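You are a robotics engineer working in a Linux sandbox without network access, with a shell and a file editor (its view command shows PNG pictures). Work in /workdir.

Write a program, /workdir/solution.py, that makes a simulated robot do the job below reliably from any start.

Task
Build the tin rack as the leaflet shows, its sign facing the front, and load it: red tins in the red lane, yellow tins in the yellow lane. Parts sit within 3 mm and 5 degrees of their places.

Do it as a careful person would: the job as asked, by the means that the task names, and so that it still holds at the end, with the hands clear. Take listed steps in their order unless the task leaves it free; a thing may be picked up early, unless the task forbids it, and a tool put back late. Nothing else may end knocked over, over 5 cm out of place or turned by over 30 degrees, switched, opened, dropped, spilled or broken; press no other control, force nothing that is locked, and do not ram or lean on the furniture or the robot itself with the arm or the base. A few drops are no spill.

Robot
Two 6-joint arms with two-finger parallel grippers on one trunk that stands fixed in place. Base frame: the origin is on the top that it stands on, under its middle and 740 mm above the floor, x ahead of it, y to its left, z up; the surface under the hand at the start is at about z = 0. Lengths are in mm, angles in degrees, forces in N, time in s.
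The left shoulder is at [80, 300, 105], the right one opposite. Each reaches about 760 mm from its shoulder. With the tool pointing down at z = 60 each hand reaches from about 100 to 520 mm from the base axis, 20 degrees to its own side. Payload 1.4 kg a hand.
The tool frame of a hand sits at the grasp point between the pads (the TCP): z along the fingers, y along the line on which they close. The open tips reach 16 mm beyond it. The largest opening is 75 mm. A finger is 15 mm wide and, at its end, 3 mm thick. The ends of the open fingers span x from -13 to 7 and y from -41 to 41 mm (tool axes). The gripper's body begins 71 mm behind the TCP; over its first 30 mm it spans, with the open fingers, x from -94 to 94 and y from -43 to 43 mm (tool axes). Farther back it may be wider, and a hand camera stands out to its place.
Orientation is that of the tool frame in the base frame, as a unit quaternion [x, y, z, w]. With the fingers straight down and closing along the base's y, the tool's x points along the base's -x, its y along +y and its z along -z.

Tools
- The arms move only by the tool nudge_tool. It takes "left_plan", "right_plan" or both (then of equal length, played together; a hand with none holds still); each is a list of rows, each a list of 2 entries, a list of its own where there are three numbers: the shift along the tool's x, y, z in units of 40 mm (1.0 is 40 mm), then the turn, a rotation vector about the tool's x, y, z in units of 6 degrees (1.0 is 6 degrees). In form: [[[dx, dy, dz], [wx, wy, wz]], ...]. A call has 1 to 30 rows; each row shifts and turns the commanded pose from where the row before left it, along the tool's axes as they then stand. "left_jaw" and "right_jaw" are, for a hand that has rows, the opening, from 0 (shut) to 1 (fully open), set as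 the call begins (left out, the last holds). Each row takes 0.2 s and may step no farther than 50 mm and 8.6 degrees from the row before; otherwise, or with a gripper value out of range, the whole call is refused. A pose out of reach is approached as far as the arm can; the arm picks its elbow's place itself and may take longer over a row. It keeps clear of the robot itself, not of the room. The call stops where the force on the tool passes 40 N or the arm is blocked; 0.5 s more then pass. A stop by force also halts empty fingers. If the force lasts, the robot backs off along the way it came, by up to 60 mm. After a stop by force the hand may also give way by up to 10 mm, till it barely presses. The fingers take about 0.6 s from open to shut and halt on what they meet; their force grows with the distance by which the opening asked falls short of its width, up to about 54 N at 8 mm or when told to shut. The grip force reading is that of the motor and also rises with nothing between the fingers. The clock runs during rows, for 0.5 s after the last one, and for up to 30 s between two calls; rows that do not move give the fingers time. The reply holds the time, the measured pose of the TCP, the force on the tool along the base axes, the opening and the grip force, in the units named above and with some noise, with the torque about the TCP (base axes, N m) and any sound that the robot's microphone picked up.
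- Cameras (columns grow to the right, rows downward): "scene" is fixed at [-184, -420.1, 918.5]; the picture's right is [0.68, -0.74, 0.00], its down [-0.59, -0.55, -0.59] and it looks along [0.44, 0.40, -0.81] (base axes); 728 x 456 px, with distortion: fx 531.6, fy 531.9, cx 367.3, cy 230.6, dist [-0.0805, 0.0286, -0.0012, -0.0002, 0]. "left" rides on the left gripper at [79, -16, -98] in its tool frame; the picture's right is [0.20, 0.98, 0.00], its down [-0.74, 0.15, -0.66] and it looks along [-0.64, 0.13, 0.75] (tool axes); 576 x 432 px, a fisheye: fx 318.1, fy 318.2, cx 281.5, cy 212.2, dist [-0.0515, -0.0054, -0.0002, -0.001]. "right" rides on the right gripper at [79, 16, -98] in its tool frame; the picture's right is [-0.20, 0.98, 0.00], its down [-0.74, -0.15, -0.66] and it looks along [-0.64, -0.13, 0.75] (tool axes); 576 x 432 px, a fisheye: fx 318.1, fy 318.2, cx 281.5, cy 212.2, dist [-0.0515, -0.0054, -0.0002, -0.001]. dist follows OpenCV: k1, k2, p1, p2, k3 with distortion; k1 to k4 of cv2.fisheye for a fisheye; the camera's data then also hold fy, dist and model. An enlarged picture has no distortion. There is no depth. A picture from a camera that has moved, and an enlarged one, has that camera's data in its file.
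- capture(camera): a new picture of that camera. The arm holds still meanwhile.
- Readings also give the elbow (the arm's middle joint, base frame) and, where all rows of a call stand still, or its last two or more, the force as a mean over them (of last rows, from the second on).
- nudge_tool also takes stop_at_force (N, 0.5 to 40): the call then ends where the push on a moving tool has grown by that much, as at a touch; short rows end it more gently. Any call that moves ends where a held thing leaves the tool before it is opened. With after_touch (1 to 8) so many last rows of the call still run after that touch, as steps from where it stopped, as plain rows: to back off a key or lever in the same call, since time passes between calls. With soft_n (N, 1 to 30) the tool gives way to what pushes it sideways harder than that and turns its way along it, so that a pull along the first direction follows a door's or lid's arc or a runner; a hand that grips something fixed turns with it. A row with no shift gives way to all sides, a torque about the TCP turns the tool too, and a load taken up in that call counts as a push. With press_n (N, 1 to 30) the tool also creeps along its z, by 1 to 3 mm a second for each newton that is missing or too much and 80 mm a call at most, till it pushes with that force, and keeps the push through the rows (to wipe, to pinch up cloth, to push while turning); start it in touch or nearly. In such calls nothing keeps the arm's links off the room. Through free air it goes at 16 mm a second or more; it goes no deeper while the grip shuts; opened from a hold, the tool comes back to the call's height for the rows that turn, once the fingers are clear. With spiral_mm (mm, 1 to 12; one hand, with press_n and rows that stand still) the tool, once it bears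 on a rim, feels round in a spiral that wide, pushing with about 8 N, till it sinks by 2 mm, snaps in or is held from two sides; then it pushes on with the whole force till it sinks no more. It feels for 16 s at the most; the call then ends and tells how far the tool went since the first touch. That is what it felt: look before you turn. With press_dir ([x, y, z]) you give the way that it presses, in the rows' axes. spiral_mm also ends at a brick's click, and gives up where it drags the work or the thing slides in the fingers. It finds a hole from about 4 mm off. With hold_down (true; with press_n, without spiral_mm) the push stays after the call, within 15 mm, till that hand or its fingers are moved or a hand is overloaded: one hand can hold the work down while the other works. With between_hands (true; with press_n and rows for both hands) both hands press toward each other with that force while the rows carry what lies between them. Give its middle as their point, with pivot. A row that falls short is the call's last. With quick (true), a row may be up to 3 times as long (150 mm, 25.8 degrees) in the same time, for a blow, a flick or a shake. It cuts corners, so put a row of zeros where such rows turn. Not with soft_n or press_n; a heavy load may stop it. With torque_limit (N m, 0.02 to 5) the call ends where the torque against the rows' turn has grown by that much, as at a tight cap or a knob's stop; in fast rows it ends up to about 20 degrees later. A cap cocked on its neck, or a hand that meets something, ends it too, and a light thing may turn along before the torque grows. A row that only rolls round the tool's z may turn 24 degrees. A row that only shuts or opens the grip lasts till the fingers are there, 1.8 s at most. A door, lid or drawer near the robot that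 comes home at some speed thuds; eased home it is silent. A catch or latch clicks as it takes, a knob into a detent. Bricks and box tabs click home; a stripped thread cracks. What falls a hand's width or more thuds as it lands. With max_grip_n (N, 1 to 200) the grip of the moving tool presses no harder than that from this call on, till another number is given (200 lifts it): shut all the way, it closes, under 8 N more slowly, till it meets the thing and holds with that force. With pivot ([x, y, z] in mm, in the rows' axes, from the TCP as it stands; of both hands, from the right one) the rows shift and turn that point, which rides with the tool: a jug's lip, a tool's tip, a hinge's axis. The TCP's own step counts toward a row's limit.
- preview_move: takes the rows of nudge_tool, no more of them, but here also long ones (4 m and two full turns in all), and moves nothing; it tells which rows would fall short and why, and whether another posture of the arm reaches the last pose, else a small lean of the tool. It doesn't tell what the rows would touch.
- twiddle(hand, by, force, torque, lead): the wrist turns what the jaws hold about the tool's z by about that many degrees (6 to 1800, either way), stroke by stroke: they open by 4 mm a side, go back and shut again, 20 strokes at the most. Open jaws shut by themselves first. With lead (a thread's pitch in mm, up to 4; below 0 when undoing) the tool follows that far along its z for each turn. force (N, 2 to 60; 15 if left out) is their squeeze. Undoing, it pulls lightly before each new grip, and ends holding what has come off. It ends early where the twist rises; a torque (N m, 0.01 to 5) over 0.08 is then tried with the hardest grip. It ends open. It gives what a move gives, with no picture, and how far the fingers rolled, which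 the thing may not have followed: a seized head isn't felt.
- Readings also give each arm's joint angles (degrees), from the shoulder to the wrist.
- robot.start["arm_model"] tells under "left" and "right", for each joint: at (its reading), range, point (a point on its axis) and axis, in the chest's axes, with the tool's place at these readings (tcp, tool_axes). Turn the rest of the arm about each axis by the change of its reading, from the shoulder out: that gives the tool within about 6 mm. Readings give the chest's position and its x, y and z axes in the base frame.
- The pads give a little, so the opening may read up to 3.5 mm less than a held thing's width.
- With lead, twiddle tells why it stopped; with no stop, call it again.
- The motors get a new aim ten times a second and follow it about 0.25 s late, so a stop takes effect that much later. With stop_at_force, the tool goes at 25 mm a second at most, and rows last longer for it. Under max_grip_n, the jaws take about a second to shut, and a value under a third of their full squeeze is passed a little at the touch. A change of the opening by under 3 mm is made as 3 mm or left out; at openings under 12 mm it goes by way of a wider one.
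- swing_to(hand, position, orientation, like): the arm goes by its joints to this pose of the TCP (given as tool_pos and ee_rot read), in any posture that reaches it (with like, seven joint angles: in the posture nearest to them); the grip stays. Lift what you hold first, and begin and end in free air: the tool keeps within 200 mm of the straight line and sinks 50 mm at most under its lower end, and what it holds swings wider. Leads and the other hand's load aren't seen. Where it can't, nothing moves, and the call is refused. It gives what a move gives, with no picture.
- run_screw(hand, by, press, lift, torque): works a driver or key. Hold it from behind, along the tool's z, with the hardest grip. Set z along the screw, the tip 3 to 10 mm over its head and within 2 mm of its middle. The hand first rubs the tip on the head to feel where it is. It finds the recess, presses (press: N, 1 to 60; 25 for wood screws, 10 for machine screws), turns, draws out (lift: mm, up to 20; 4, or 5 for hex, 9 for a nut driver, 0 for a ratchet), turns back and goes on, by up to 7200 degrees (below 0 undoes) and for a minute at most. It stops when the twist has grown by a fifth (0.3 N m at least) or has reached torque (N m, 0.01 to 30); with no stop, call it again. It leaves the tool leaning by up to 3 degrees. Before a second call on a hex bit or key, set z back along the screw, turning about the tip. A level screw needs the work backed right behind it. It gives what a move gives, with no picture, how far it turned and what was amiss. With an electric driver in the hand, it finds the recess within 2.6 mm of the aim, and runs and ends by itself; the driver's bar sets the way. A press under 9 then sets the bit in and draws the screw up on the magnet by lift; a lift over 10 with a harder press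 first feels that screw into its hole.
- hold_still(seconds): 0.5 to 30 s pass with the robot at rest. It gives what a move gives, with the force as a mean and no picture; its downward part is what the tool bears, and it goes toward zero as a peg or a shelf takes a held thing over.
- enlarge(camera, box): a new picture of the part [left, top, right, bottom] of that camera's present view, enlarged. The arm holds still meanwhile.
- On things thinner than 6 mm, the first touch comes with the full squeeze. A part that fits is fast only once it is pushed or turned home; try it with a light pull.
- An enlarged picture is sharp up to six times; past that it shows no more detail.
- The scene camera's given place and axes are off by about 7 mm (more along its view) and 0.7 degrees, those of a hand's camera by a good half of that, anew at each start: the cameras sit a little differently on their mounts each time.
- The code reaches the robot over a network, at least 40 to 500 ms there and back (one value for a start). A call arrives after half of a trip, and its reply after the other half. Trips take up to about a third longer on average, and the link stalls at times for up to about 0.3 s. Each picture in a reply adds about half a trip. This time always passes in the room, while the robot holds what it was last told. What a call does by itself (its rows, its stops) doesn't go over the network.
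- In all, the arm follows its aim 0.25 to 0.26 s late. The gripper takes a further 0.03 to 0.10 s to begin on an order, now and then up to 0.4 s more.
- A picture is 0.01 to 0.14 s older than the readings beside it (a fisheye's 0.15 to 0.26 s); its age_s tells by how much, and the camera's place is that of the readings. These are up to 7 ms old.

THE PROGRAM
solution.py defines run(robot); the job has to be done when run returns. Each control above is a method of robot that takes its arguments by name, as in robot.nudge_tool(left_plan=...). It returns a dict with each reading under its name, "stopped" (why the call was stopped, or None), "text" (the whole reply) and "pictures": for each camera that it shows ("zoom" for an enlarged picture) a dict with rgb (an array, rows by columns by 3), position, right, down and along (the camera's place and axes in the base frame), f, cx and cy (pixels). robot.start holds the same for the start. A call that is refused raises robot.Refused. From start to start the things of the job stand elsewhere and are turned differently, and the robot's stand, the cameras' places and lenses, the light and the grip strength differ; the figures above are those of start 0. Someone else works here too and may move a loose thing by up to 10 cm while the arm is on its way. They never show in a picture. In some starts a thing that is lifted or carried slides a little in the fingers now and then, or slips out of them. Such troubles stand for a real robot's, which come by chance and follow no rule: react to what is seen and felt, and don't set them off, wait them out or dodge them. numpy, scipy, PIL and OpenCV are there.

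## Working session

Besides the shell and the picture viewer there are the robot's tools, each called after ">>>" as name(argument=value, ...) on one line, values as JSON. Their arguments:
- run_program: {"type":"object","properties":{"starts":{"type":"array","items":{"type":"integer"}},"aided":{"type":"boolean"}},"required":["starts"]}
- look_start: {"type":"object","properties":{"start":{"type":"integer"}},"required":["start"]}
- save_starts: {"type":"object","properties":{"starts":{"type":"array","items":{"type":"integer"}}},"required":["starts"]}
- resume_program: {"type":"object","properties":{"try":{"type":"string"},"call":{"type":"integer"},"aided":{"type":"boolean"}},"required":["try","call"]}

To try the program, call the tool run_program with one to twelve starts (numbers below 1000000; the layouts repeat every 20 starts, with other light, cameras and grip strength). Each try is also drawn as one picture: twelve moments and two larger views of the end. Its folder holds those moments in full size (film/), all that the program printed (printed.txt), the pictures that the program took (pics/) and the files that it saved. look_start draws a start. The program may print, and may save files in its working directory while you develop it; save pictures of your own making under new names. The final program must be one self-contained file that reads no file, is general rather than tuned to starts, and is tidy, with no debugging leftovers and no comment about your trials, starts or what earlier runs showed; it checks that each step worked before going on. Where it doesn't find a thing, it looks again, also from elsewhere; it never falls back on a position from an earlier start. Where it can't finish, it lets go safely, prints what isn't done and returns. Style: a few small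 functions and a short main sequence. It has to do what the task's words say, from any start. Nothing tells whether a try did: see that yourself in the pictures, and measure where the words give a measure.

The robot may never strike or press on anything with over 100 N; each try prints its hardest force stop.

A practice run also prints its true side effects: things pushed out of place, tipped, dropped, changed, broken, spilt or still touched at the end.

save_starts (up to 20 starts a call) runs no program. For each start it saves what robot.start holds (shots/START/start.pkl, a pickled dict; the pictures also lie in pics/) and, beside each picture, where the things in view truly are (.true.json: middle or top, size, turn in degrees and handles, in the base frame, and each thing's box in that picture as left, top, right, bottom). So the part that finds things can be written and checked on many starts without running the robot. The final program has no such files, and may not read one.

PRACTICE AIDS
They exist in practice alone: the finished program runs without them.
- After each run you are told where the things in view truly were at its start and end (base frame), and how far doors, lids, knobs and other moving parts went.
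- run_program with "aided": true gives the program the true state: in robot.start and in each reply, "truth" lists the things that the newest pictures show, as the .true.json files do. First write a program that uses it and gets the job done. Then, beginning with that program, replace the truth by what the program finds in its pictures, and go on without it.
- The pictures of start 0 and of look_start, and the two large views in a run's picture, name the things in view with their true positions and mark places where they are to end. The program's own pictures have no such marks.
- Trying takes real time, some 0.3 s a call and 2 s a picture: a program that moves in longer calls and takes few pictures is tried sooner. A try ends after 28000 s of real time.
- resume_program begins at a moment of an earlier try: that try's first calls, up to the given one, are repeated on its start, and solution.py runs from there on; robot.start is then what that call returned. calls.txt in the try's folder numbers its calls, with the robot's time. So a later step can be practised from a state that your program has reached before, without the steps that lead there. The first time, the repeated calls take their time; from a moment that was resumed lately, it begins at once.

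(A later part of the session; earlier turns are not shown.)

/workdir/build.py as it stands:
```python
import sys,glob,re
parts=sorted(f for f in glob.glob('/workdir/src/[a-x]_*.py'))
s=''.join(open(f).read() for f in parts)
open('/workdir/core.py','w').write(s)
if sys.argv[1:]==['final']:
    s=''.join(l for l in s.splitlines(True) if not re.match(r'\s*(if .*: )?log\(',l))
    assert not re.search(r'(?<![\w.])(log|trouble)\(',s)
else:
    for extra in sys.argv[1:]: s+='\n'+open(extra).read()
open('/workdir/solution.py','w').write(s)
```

>>> resume_program(try="049_start116", call=257)

```text
start 116: the program ran to its end; ended at 534 s after 106 calls; force stops 0; side effects: none; picture: runs/050_start116/film.png
truly, at the start (base frame, mm): tin rack base middle [319.0, 102.0, 11.0], turned -86.0 degrees; lane wall middle [309.0, 519.0, 51.0], turned -81.0 degrees; lane wall middle [316.0, 473.0, 51.0], turned -81.0 degrees; lane wall middle [324.0, 428.0, 51.0], turned -81.0 degrees; cross bar middle [331.0, 382.0, 27.0], turned 9.0 degrees; cross bar middle [338.0, 337.0, 27.0], turned 9.0 degrees; lane ramp middle [339.0, -251.0, 25.0], turned -89.0 degrees; lane ramp middle [270.0, -366.0, 22.0], turned -136.0 degrees; tomato paste tin middle [248.0, -72.0, 36.0], turned -84.0 degrees; tomato paste tin middle [335.0, -70.0, 36.0], turned -84.0 degrees; tomato paste tin middle [423.0, -69.0, 36.0], turned -84.0 degrees; chilli paste tin middle [249.0, -172.0, 36.0], turned -84.0 degrees; chilli paste tin middle [337.0, -170.0, 36.0], turned -83.0 degrees; chilli paste tin middle [425.0, -169.0, 36.0], turned -84.0 degrees; rack sign middle [345.0, 291.0, 27.0], turned 9.0 degrees; plywood parts board middle [327.0, 405.0, 15.0], turned -81.0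 degrees
truly, at the end (base frame, mm): tin rack base middle [319.0, 102.0, 11.0], turned -86.0 degrees; lane wall middle [334.0, 23.0, 54.0], turned -86.0 degrees; lane wall middle [330.0, 102.0, 54.0], turned -86.0 degrees; lane wall middle [324.0, 182.0, 54.0], turned -86.0 degrees; cross bar middle [421.0, 109.0, 85.0], turned -87.0 degrees; cross bar middle [238.0, 97.0, 61.0], turned -87.0 degrees; lane ramp middle [323.0, 142.0, 31.0], turned -86.0 degrees; lane ramp middle [328.0, 62.0, 31.0], turned -87.0 degrees; tomato paste tin middle [248.0, -72.0, 36.0], turned -88.0 degrees; tomato paste tin middle [335.0, -70.0, 36.0], turned -92.0 degrees; tomato paste tin middle [423.0, -69.0, 36.0], turned -88.0 degrees; chilli paste tin middle [249.0, -172.0, 36.0], turned -89.0 degrees; chilli paste tin middle [337.0, -170.0, 36.0], turned -97.0 degrees; chilli paste tin middle [425.0, -169.0, 36.0], turned -101.0 degrees; rack sign middle [207.0, 96.0, 29.0], turned -86.0 degrees; tin board middle [338.0, -183.0, 9.0], turned -89.0 degrees
done, real 249
```

```bash
cd /workdir && ls && cat cfg.txt && wc -l src/*.py
```

```text
build.py
bundle.py
cadfit.py
cal1.pkl
cfg.txt
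ckl.py
col.pkl
colrows.pkl
core.py
corr0.npy
dev.py
devlib.py
devrun.py
dry.py
dryall.sh
ed.py
exp5.py
exp6.py
exp7.py
exp_body.py
exp_cad.py
exp_fric.py
exp_r.py
exp_rep.py
exp_survey.py
exp_wall.py
final_v6.py
final_v9.py
fit0.py
hits.py
kin0.py
lg.sh
lint.py
mis.sh
mont.py
pecks.sh
pics
plan_test.py
rect.py
refit.py
runs
shots
signset.py
signtest.py
slides.py
sm.sh
solution.py
src
src_v1
src_v10pre
src_v2
src_v3
src_v4
src_v5
src_v6
src_v7
src_v8
src_v9
st.sh
start0
t1.py
t10.py
t11.py
t12.py
t13.py
t14.py
t15.py
t16.py
t17.py
t18.py
t19.py
t2.py
t20.py
t21.py
t22.py
t23.py
t24.py
t25.py
t26.py
t27.py
t28.py
t29.py
t3.py
t30.py
t31.py
t32.py
t33.py
t34.py
t35.py
t36.py
t37.py
t38.py
t4.py
t5.py
t6.py
t7.py
t8.py
t9.py
tidy1.py
tidy2.py
tins.pkl
tplan.py
v
var.py
zoomfit.py
{'resume':('049_start116',5),'until':8}
  120 src/a_geom.py
  195 src/b_shapes.py
  219 src/c_vision.py
  120 src/d_world.py
  196 src/e_arm.py
  128 src/f_plan.py
  181 src/g_look.py
  357 src/h_grip.py
  279 src/i_job.py
 1795 total
```

```bash
cd /workdir && echo "{}" > cfg.txt && rm -rf src_v10 && cp -r src src_v10 && python3 build.py final && python3 lint.py; cp solution.py final_v10.py; wc solution.py; sed -n 1,470p solution.py
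```

```text
unused global run
long refine_pose 27
long view_cost 26
long turning_way 26
1776 lines; >120: 0 >130: 0
 1776 11184 83289 solution.py
"""Build the tin rack as its leaflet shows and load it.

The hand cameras find the parts by fitting the edges of their shapes. The same fits tell the errors of the arms,
so that a held part can be lined up with its seat, lowered lightly into it and then seen to be there.
Lengths are in mm, angles in degrees; poses are 4 x 4 matrices.
"""
from collections import namedtuple
from contextlib import suppress
from functools import lru_cache, partial
from itertools import islice, permutations, product

import cv2
import numpy as np
from scipy.linalg import block_diag, eigh
from scipy.sparse.csgraph import dijkstra
from scipy.spatial import ConvexHull
from scipy.spatial.distance import cdist
from scipy.spatial.transform import Rotation as Rot


# ---------------------------------------------------------------- poses

X, Y, Z = np.eye(3)


def shift(x=0.0, y=0.0, z=0.0):
    T = np.eye(4)
    T[:3, 3] = x, y, z
    return T


def turn(axis, degrees):
    T = np.eye(4)
    T[:3, :3] = cv2.Rodrigues(np.radians(degrees) * np.asarray(axis, float))[0]
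    return T


def pose_of(v):
    """Pose from [x, y, z in mm, rotation vector in degrees]."""
    return shift(*v[:3]) @ turn(v[3:6], 1.0)


def vector_of(T):
    return np.r_[T[:3, 3], Rot.from_matrix(T[:3, :3]).as_rotvec(degrees=True)]


def inv(T):
    return np.linalg.inv(T)


def apply(T, points):
    return np.asarray(points, float) @ T[:3, :3].T + T[:3, 3]


def heading(T):
    return np.degrees(np.arctan2(T[1, 0], T[0, 0]))


def wrap(degrees):
    return (degrees + 180.0) % 360.0 - 180.0


def first(option):
    return option[0]


def blend(A, B, s):
    """The pose a share s of the way from A to B."""
    return A @ pose_of(s * vector_of(inv(A) @ B))


# ---------------------------------------------------------------- the build of an arm

DOWN = turn(Y, 180)
SHOULDER = {"left": np.array([60.0, 300.0, 105.0]), "right": np.array([60.0, -300.0, 105.0])}
SHOULDER_OUT, UPPER_ARM, FOREARM, FOREARM_BEND, WRIST = 20.0, 264.05, 252.2, 13.75, 74.0
HAND = np.array([44.0, 0.0, 166.3])
LIMITS = np.array([[-140, 140], [-88, 118], [28, 175], [-88, 88], [-88, 88], [-118, 118]], float)


def links(side, q):
    """The frames after each joint; the last is the tool's."""
    steps = [shift(*SHOULDER[side]) @ turn(Z, q[0]),
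             shift(x=SHOULDER_OUT) @ turn(Y, q[1]),
             shift(z=UPPER_ARM) @ turn(Y, q[2] - FOREARM_BEND),
             shift(z=FOREARM) @ turn(Y, q[3] + FOREARM_BEND - 180),
             shift(z=-WRIST) @ turn(X, q[4]),
             turn(Z, q[5]) @ DOWN @ shift(*HAND)]
    for i in range(1, 6):
        steps[i] = steps[i - 1] @ steps[i]
    return steps


def tool_at(side, q):
    return links(side, q)[-1]


def joints_for(side, T):
    """Joint angles that give the tool pose T, and the degrees left to the nearest limit."""
    w = apply(T, -HAND) - SHOULDER[side]
    yaw = np.degrees(np.arctan2(w[1], w[0]))
    M = turn(Z, -yaw) @ T @ DOWN
    pitch, roll = np.arctan2(M[0, 2], M[2, 2]), np.arcsin(np.clip(-M[1, 2], -1, 1))
    spin = np.arctan2(M[1, 0], M[1, 1])
    r = np.hypot(w[0], w[1]) + WRIST * np.sin(pitch) - SHOULDER_OUT
    h = w[2] + WRIST * np.cos(pitch)
    c = (r * r + h * h - UPPER_ARM ** 2 - FOREARM ** 2) / (2 * UPPER_ARM * FOREARM)
    bend = np.arccos(np.clip(c, -1, 1))
    lean = np.arctan2(r, h) - np.arctan2(FOREARM * np.sin(bend), UPPER_ARM + FOREARM * np.cos(bend))
    lean, bend, pitch, roll, spin = np.degrees([lean, bend, pitch, roll, spin])
    q = np.array([yaw, lean, bend + FOREARM_BEND, pitch + 180 - lean - bend - FOREARM_BEND, roll, spin])
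    return q, room_of(q)


def within_limits(q, spare):
    return np.clip(q, LIMITS[:, 0] + spare, LIMITS[:, 1] - spare)


def room_of(q):
    return min((q - LIMITS[:, 0]).min(), (LIMITS[:, 1] - q).min())


# ---------------------------------------------------------------- shapes of the parts

TOP, BOARD, PITCH, WALL_Y, RAMP_Y, SIGN_Y = 21.0, 9.0, 80.0, 9.5, 5.5, -111.85
FOOT, TAB, LOW, HIGH, NOTCH = 3.0, 9.3, 59.2, 83.0, 92.0
RAMP_LOW, RAMP_HIGH, TIN_R, LABEL_R, LABEL = 16.0, 32.0, 26.5, 26.0, 30.5
SLOPE = (RAMP_HIGH - RAMP_LOW) / 152
RIM_R, RIM_X, BEAD = 26.5, 35.0, 1.3
FINGER_FRONT = [(6.07, 3.56, 12), (6.32, 4.8, 4), (6.58, 6.18, -5), (6.83, 7.7, -14), (7.08, 11.25, -23),
                (7.33, 14.72, -32), (7.59, 18.21, -41), (7.84, 21.69, -50)]
FINGER_BACK = [(-9.52, 12), (-14.87, 6), (-19.75, 0), (-25.05, -8), (-30.44, -16), (-37.53, -26)]
FINGER_CUTS = [(-7, 3, 16), (-20, 5.5, 0), (-29, 7.7, -14), (-48, 18, -40), (-80, 25, -68)]


def hull(points):
    """The bounding planes (outward normal, offset) of the convex solid round the points."""
    return np.unique(ConvexHull(points).equations.round(5), axis=0)


def corners(xs, ys, zs):
    return np.array([(x, y, z) for x in xs for y in ys for z in zs], float)


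def dots(a, b, step):
    n = max(1, int(np.linalg.norm(np.subtract(b, a)) / step))
    return a + (np.arange(n)[:, None] + 0.5) / n * np.subtract(b, a)


class Shape:
    """A thing in its own frame: x along its length, z up.

    edges: rows of point, direction and the normals of the two faces that meet there, each as long
    as its face is wide. solids: convex pieces. rim: points for keeping clear. painted: how far from
    its middle the faces have its colour.
    """

    def __init__(self, name, colour=None):
        self.name, self.colour, self.painted, self.round, self.thickness = name, colour, 0.0, False, 0.0
        self.edges, self.solids, self.rim = np.zeros((0, 12)), [], np.zeros((0, 3))

    def edge(self, a, b, face, other, step=3.0):
        along = np.subtract(b, a) / np.linalg.norm(np.subtract(b, a))
        self.edges = np.vstack([self.edges] + [np.r_[p, along, face, other] for p in dots(a, b, step)])

    def outline(self, x0, x1, y0, y1, z):
        ring = [(x0, y0, z), (x1, y0, z), (x1, y1, z), (x0, y1, z)]
        for a, b in zip(ring, ring[1:] + ring[:1]):
            self.edge(a, b, 99 * Z, 99 * Z, 4.0)

    def solid(self, points):
        self.solids.append(hull(points))
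        self.rim = np.vstack([self.rim, points])
        return self

    def foot(self, length, inset):
        """The tapered lowest millimetres of a part that goes into the base. Its edges count only as outlines."""
        signs = np.array([(-1, -1, 0), (1, -1, 0), (1, 1, 0), (-1, 1, 0)])
        upper = signs * (length / 2, self.thickness / 2, 0) + FOOT * Z
        lower = upper - signs * (*inset, 0) - FOOT * Z
        for i, out in enumerate((-X, -Y, X, Y)):
            taper = (FOOT * out - inset[i % 2] * Z) / 99
            self.edge(upper[i - 1], upper[i], 9 * out, taper)
            self.edge(lower[i - 1], lower[i], -Z, taper)
        return self.solid(np.vstack([upper, lower]))

    def add(self, other, T):
        turned = (other.edges.reshape(-1, 4, 3) @ T[:3, :3].T).reshape(-1, 12)
        self.edges = np.vstack([self.edges, turned + np.r_[T[:3, 3], np.zeros(9)]])
        self.solids += [planes @ inv(T) for planes in other.solids]
        self.rim = np.vstack([self.rim, apply(T, other.rim)])


def prism(name, colour, profile, thickness, pieces):
    """A board cut to an anticlockwise profile in x and z; pieces are convex parts of that profile."""
    shape, half = Shape(name, colour), thickness / 2 * Y
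    shape.painted, shape.thickness = np.inf, thickness
    ring = np.array([(x, 0, z) for x, z in profile], float)
    sides = np.roll(ring, -1, 0) - ring
    faces = np.cross(Y, sides)
    for i, (a, side, face) in enumerate(zip(ring, sides, faces)):
        if np.linalg.norm(side) > 5 and not a[2] == a[2] + side[2] == FOOT:
            for s in (-1, 1):
                shape.edge(a + s * half, a + side + s * half, 25 * s * Y, face * thickness / np.linalg.norm(face))
        sharp = np.cross(sides[i - 1], side)[1] < -0.5 * np.linalg.norm(side) * np.linalg.norm(sides[i - 1])
        if sharp and a[2] != FOOT:
            shape.edge(a - 0.8 * half, a + 0.8 * half, faces[i - 1], face, 2.0)
        shape.rim = np.vstack([shape.rim, dots(a - half, a + side - half, 20), dots(a + half, a + side + half, 20)])
    for piece in pieces:
        shape.solid([(x, y, z) for x, z in piece for y in (-half[1], half[1])])
    return shape


def notch(x, mouth, depth):
    """A notch with a lead-in, run through from +x to -x when it is cut downward (depth below 0)."""
    s = -np.sign(depth)
    side = [(5.3, mouth), (3.45, mouth - s * 4), (3.45, mouth + depth)]
    return [(x + s * w, z) for w, z in side] + [(x - s * w, z) for w, z in side[::-1]]


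def box2(x0, x1, z0, z1):
    return [(x0, z0), (x1, z0), (x1, z1), (x0, z1)]


def base_shape():
    shape = Shape("base", "blue").solid(corners((-100, 100), (-122, 122), (0, TOP)))
    shape.thickness = PITCH - 35.4
    shape.rim = np.vstack([shape.rim, corners((-100, 100), range(-117, 118, 6), [0]),
                           corners(range(-96, 97, 6), (-122, 122), [0])])
    shape.outline(-100, 100, -122.2, 122, TOP)
    shape.outline(-70.6, 70.6, SIGN_Y - 1.8, SIGN_Y + 1.8, TOP)
    for x in (-PITCH, 0, PITCH):
        shape.outline(x - 3.4, x + 3.4, WALL_Y - 85.9, WALL_Y + 85.9, TOP)
    for x in (-PITCH / 2, PITCH / 2):
        shape.outline(x - 17.7, x + 17.7, RAMP_Y - 76.7, RAMP_Y + 76.7, TOP)
        shape.outline(x - 30.2, x + 30.2, -102.9, -76.5, TOP)
    return shape


def wall_shape():
    profile = ([(-85, FOOT), (85, FOOT), (85, TAB), (105, TAB), (105, HIGH)] + notch(NOTCH, HIGH, -12)
               + [(74, HIGH), (-66, LOW)] + notch(-NOTCH, LOW, -12) + [(-105, LOW), (-105, TAB), (-85, TAB)])
    pieces = [box2(-85, 85, FOOT, TAB + 1), box2(-105, 105, TAB, LOW),
              [(-66, LOW), (105, LOW - 1), (105, HIGH), (74, HIGH)]]
    return prism("wall", "wood", profile, 6, pieces).foot(170, (1.5, 1.5))


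def bar_shape():
    notches = [point for x in (-PITCH, 0, PITCH) for point in notch(x, 0, 16)]
    return prism("cross bar", "green", [(-98, 0)] + notches + [(98, 0), (98, 36), (-98, 36)], 6, [box2(-98, 98, 0, 36)])


def sign_shape():
    """The sign is mostly seen edge-on, so the short edges across it get more samples."""
    shape = prism("sign", "cream", box2(-70, 70, FOOT, 36), 3, [box2(-70, 70, FOOT, 36)]).foot(140, (1.5, 0.7))
    across = shape.edges[abs(shape.edges[:, 4]) > 0.9]
    shape.edges = np.vstack([shape.edges] + [across + np.r_[y * Y, np.zeros(9)] for y in (-0.6, -0.3, 0.3, 0.6)])
    return shape


def ramp_shape():
    profile = [(-76, FOOT), (76, FOOT), (76, RAMP_HIGH), (-76, RAMP_LOW)]
    return prism("ramp", "brown", profile, 34, [profile]).foot(152, (1.5, 1.5))


def tin_shape(colour):
    """A tin about its middle; its edges are those of the paper label and the outlines of its two beads."""
    shape = Shape(colour + " tin", colour)
    shape.painted, shape.round, shape.thickness = LABEL + 1, True, 2 * TIN_R
    out = [np.array([0, np.cos(a), np.sin(a)]) for a in np.radians(np.arange(0, 360, 7.5))]
    for before, n, after in zip(np.roll(out, 1, 0), out, np.roll(out, -1, 0)):
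        shape.edge(LABEL_R * n - LABEL * X, LABEL_R * n + LABEL * X, (before + n) / 99, (n + after) / 99)
        for s in (-1, 1):
            shape.edge(LABEL_R * n + s * LABEL * X, LABEL_R * after + s * LABEL * X, 8 * n, 8 * n)
            across = [np.cos(a) * n + np.sin(a) * s * X for a in np.radians(np.arange(-15, 76, 15))]
            for inner, m, outer in zip(across[::2], across[1::2], across[2::2]):
                point = (RIM_R - BEAD) * n + (RIM_X - BEAD) * s * X + BEAD * m
                shape.edge(point + before - after, point + after - before, inner / 99, outer / 99, 9.0)
    return shape.solid([LABEL_R * n + x * X for n in out[::3] for x in (-35, 35)])


def board_shape(loaded):
    """The parts board with its rails, bare or with the six plates standing in them."""
    shape = Shape("parts board", "green").solid(corners((-140, 140), (-135, 135), (0, BOARD)))
    shape.outline(-140, 140, -135, 135, BOARD)
    for plate, y in PLATES:
        shape.solid(corners((-60, 60), (y - 8, y + 8), (0, BOARD + (20 if plate is WALL else 12))))
        if loaded:
            shape.add(plate, shift(0, y, BOARD))
    return shape


@lru_cache(None)
def hand_shape(opening):
    """The gripper in the tool frame; its edges are the fingers' outlines."""
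    shape = Shape("hand")
    for s in (-1, 1):
        front = [(x, s * (opening / 2 + t), z) for x, t, z in FINGER_FRONT]
        back = [(x, s * (opening / 2 + 0.7), z) for x, z in FINGER_BACK]
        for line in (front, back):
            for a, b in zip(line, line[1:]):
                shape.edge(a, b, 0 * Z, 0 * Z, 2.5)
        cuts = [corners((x, 7), (s * opening / 2, s * (opening / 2 + t)), [z]) for x, t, z in FINGER_CUTS]
        for a, b in zip(cuts, cuts[1:]):
            shape.solid(np.vstack([a, (a + b) / 2, b]))
    shape.solid(corners((-86, -40, 8), (-50, -25, 0, 25, 50), (-68, -110)))
    shape.rim = np.vstack([shape.rim, CAMERA_BOX, corners((-80, -8), (-35, 35), (-150, -200))])
    return shape


CAMERA_BOX = corners((65, 95), (-30, 0, 30), (-84, -112))
BASE, WALL, BAR, SIGN, RAMP = base_shape(), wall_shape(), bar_shape(), sign_shape(), ramp_shape()
TINS = {colour: tin_shape(colour) for colour in ("red", "yellow")}
PLATES = [(SIGN, -115), (BAR, -69), (BAR, -23), (WALL, 23), (WALL, 69), (WALL, 115)]
KIT, BARE_BOARD = board_shape(True), board_shape(False)


# ---------------------------------------------------------------- pictures and edges

COLOURS = {"blue": [(-1, 1, 0.06), (0, 1, -0.14)],
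           "green": [(-1, 0, 0.12), (0, -1, 0.16)],
           "red": [(1, 0.7, 0.36)],
           "yellow": [(-1.5, -1, 0.42), (1, 0, 0.0)],
           "brown": [(1, 0.45, 0.09), (0, -1, 0.26), (-1, -0.7, -0.3)],
           "wood": [(0, -1, 0.24), (1, 0, 0.02), (0, 1, -1.2)],
           "cream": [(1, 0, -0.08), (-1, 0, -0.35), (0, 1, -0.5), (0, -1, 0.0)]}
EDGE_NOISE, FIT_FLOOR = 0.8, np.diag([0.1, 0.1, 0.1, 0.04, 0.04, 0.04]) ** 2

# Of count edge samples in view, a share matches; support: that share for the direction that is least pinned down;
# cover: how much of the shape is in view.
Fit = namedtuple("Fit", "pose information gradient share support count cover")


def sample(image, uv):
    uv = uv.astype(np.float32)
    return cv2.remap(image, uv[..., 0], uv[..., 1], cv2.INTER_LINEAR, borderMode=cv2.BORDER_REPLICATE)


def likeness(rgb, colour):
    """From 0 to 1, how well pixels lie within a colour's bounds on log red over green and log blue over green."""
    r, g, b = np.moveaxis(np.log(rgb + 2), -1, 0)
    inside = np.min([u * (r - g) + v * (b - g) - bound for u, v, bound in COLOURS[colour]], 0)
    return np.clip(inside / 0.08 + 0.5, 0, 1) * (rgb.max(-1) > 10)


class Picture:
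    """A picture of a hand camera, whole (fisheye) or enlarged (no distortion)."""

    def __init__(self, data, eye):
        self.eye = eye
        self.image = cv2.GaussianBlur(data["rgb"].astype(np.float32), (0, 0), 0.7)
        self.f, self.centre = np.array([data["f"], data.get("fy", data["f"])]), np.array([data["cx"], data["cy"]])
        self.dist = data["dist"] if data.get("model") == "fisheye" else None
        self.pose = shift(*data["position"])
        self.pose[:3, :3] = Rot.from_matrix(np.c_[data["right"], data["down"], data["along"]]).as_matrix()

    def project(self, points):
        r = np.hypot(points[..., 0], points[..., 1]) + 1e-9
        a = np.minimum(np.arctan2(r, points[..., 2]), 1.4)
        radius = np.tan(a) if self.dist is None else a * np.polyval(np.r_[self.dist[::-1], 1], a * a)
        return points[..., :2] * (radius / r)[..., None] * self.f + self.centre

    def shows(self, points):
        uv = self.project(points)
        inside = (uv > 4).all(-1) & (uv < np.array(self.image.shape[1::-1]) - 5).all(-1)
        return inside & (points[..., 2] > 0.54 * np.linalg.norm(points, axis=-1))


def hidden(points, solids):
    """Which points, in the camera's frame, lie behind one of the solids: (pose, planes, margin) each."""
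    covered = np.zeros(len(points), bool)
    for T, planes, margin in solids:
        normals = planes[:, :3] @ T[:3, :3].T
        at_lens = planes[:, 3] - normals @ T[:3, 3] - margin
        slope = points @ normals.T + 1e-12
        reach = -at_lens / slope
        covered |= np.where(slope < 0, reach, 0).max(1) < np.minimum(np.where(slope > 0, reach, 1).min(1), 1)
    return covered


def facing_edges(picture, shape, M):
    """The edge samples that would show if nothing were in the way, with the shape at M in the camera's frame."""
    edges = shape.edges
    to_lens = inv(M)[:3, 3] - edges[:, :3]
    scale = picture.f[0] / (to_lens ** 2).sum(1)
    a, b = (to_lens * edges[:, 6:9]).sum(1) * scale, (to_lens * edges[:, 9:]).sum(1) * scale
    edges = edges[(a * b <= 0) | (np.minimum(a, b) > 3)]
    own = [] if shape.name == "hand" else [(M, planes, -0.4) for planes in shape.solids]
    return edges[~hidden(apply(M, edges[:, :3]), own)]


def seen_edges(picture, shape, M, solids):
    edges = facing_edges(picture, shape, M)
    edges = edges[picture.shows(apply(M, edges[:, :3]))]
    return edges[~hidden(apply(M, edges[:, :3]), solids)]


def edge_motion(picture, M, edges):
    """Each edge sample's pixel, the way along and across it, and how a small move of the shape shifts it across."""
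    points = apply(M, edges[:, :3])
    uv = picture.project(points)
    G = np.stack([picture.project(points + 0.1 * M[:3, i]) - uv for i in range(3)], -1) * 10
    along = np.einsum("nij,nj->ni", G, edges[:, 3:6])
    along /= np.linalg.norm(along, axis=1, keepdims=True) + 1e-9
    across = along[:, ::-1] * [-1, 1]
    g = np.einsum("ni,nij->nj", across, G)
    return uv, along, across, np.c_[g, np.radians(np.cross(edges[:, :3], g))]


def edge_profiles(picture, shape, M, edges, reach, step):
    """Contrast across each edge sample, counting only where the shape's colour is on the inner side."""
    uv, along, across, J = edge_motion(picture, M, edges)
    offsets = np.arange(-reach - step, reach + 1.1 * step, step)
    line = uv[:, None] + offsets[:, None] * across[:, None]
    colours = sum(sample(picture.image, line + a * along[:, None]) for a in (-1.5, 0, 1.5)) / 3
    contrast = np.linalg.norm(colours[:, 2:] - colours[:, :-2], axis=2) / (2 * step)
    if shape.painted:
        to_lens, faces = inv(M)[:3, 3] - edges[:, :3], (edges[:, 6:9], edges[:, 9:])
        outline = (to_lens * faces[0]).sum(1) * (to_lens * faces[1]).sum(1) < 0
        outward = (J[:, :3] * sum(n / np.linalg.norm(n, axis=1, keepdims=True) for n in faces)).sum(1) * outline
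        before, after = (likeness(sample(picture.image, line[:, 1:-1] + d * across[:, None]), shape.colour)
                         for d in (-2, 2))
        coloured = np.maximum(before * (outward >= 0)[:, None], after * (outward <= 0)[:, None])
        contrast *= np.where(abs(edges[:, :1]) < shape.painted, 0.1 + 0.9 * coloured, 0.5)
    return offsets[1:-1], contrast, J


def search_pose(picture, shape, guess, cov, solids, rng):
    """The pose with the most contrast along the shape's edges, among ever closer random draws."""
    M, root, W = guess, np.linalg.cholesky(cov), inv(cov)
    for _ in range(6):
        edges = seen_edges(picture, shape, M, solids)
        edges = edges[::len(edges) // 250 + 1]
        if len(edges) < 8:
            break
        _, contrast, J = edge_profiles(picture, shape, M, edges, 60, 1.0)
        spread = np.sqrt(((J @ root) ** 2).sum(1).mean())
        if spread < 0.5:
            break
        blur = np.clip(spread / 4, 0.7, 4)
        gain = cv2.GaussianBlur(contrast / (contrast + 8), (1, 2 * int(3 * blur) + 1)[::-1], blur)
        gain -= cv2.blur(gain, (2 * int(4 * blur) + 5, 1))
        draws = np.vstack([np.zeros(6), rng.standard_normal((3000, 6)) @ root.T])
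        score = gain[np.arange(len(J)), np.clip(np.rint(draws @ J.T).astype(int) + 60, 0, 120)].mean(1)
        total = draws + vector_of(inv(guess) @ M)
        M = M @ pose_of(draws[np.argmax(score - 0.002 / blur * ((total @ W) * total).sum(1))])
        root = root @ np.linalg.cholesky(inv(np.eye(6) + root.T @ J.T @ J @ root / len(J) / (0.3 * spread) ** 2))
    return M


def refine_pose(picture, shape, M, guess, cov, solids):
    """Robust least squares from the shape's edges to the nearest edges of the picture."""
    W = inv(cov)
    for reach in (4, 3, 2, 2):
        edges = seen_edges(picture, shape, M, solids)
        if len(edges) < 8:
            return Fit(guess, np.zeros((6, 6)), np.zeros(6), 0.0, 0.0, 0, 0.0)
        offsets, contrast, J = edge_profiles(picture, shape, M, edges, reach + 1, 0.5)
        inner = contrast[:, 1:-1]
        peaks = inner * (inner >= contrast[:, :-2]) * (inner >= contrast[:, 2:])
        k = (peaks * np.exp(-0.5 * (offsets[1:-1] / reach) ** 2)).argmax(1) + 1
        a, b, c = (contrast[np.arange(len(k)), k + i] for i in (-1, 0, 1))
        found = offsets[k] + np.clip(0.25 * (a - c) / np.minimum(a - 2 * b + c, -1e-6), -0.5, 0.5)
        strength = b / (b + 8) * (peaks.max(1) > 2.5)
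        step, start = np.zeros(6), vector_of(inv(guess) @ M)
        for _ in range(6):
            w = strength / (1 + ((found - J @ step) / (0.25 * reach + 0.1)) ** 2) ** 2 / EDGE_NOISE ** 2
            H = J.T @ (J * w[:, None])
            step = np.linalg.solve(H + W, J.T @ (w * found) - W @ start)
        M = M @ pose_of(step)
```

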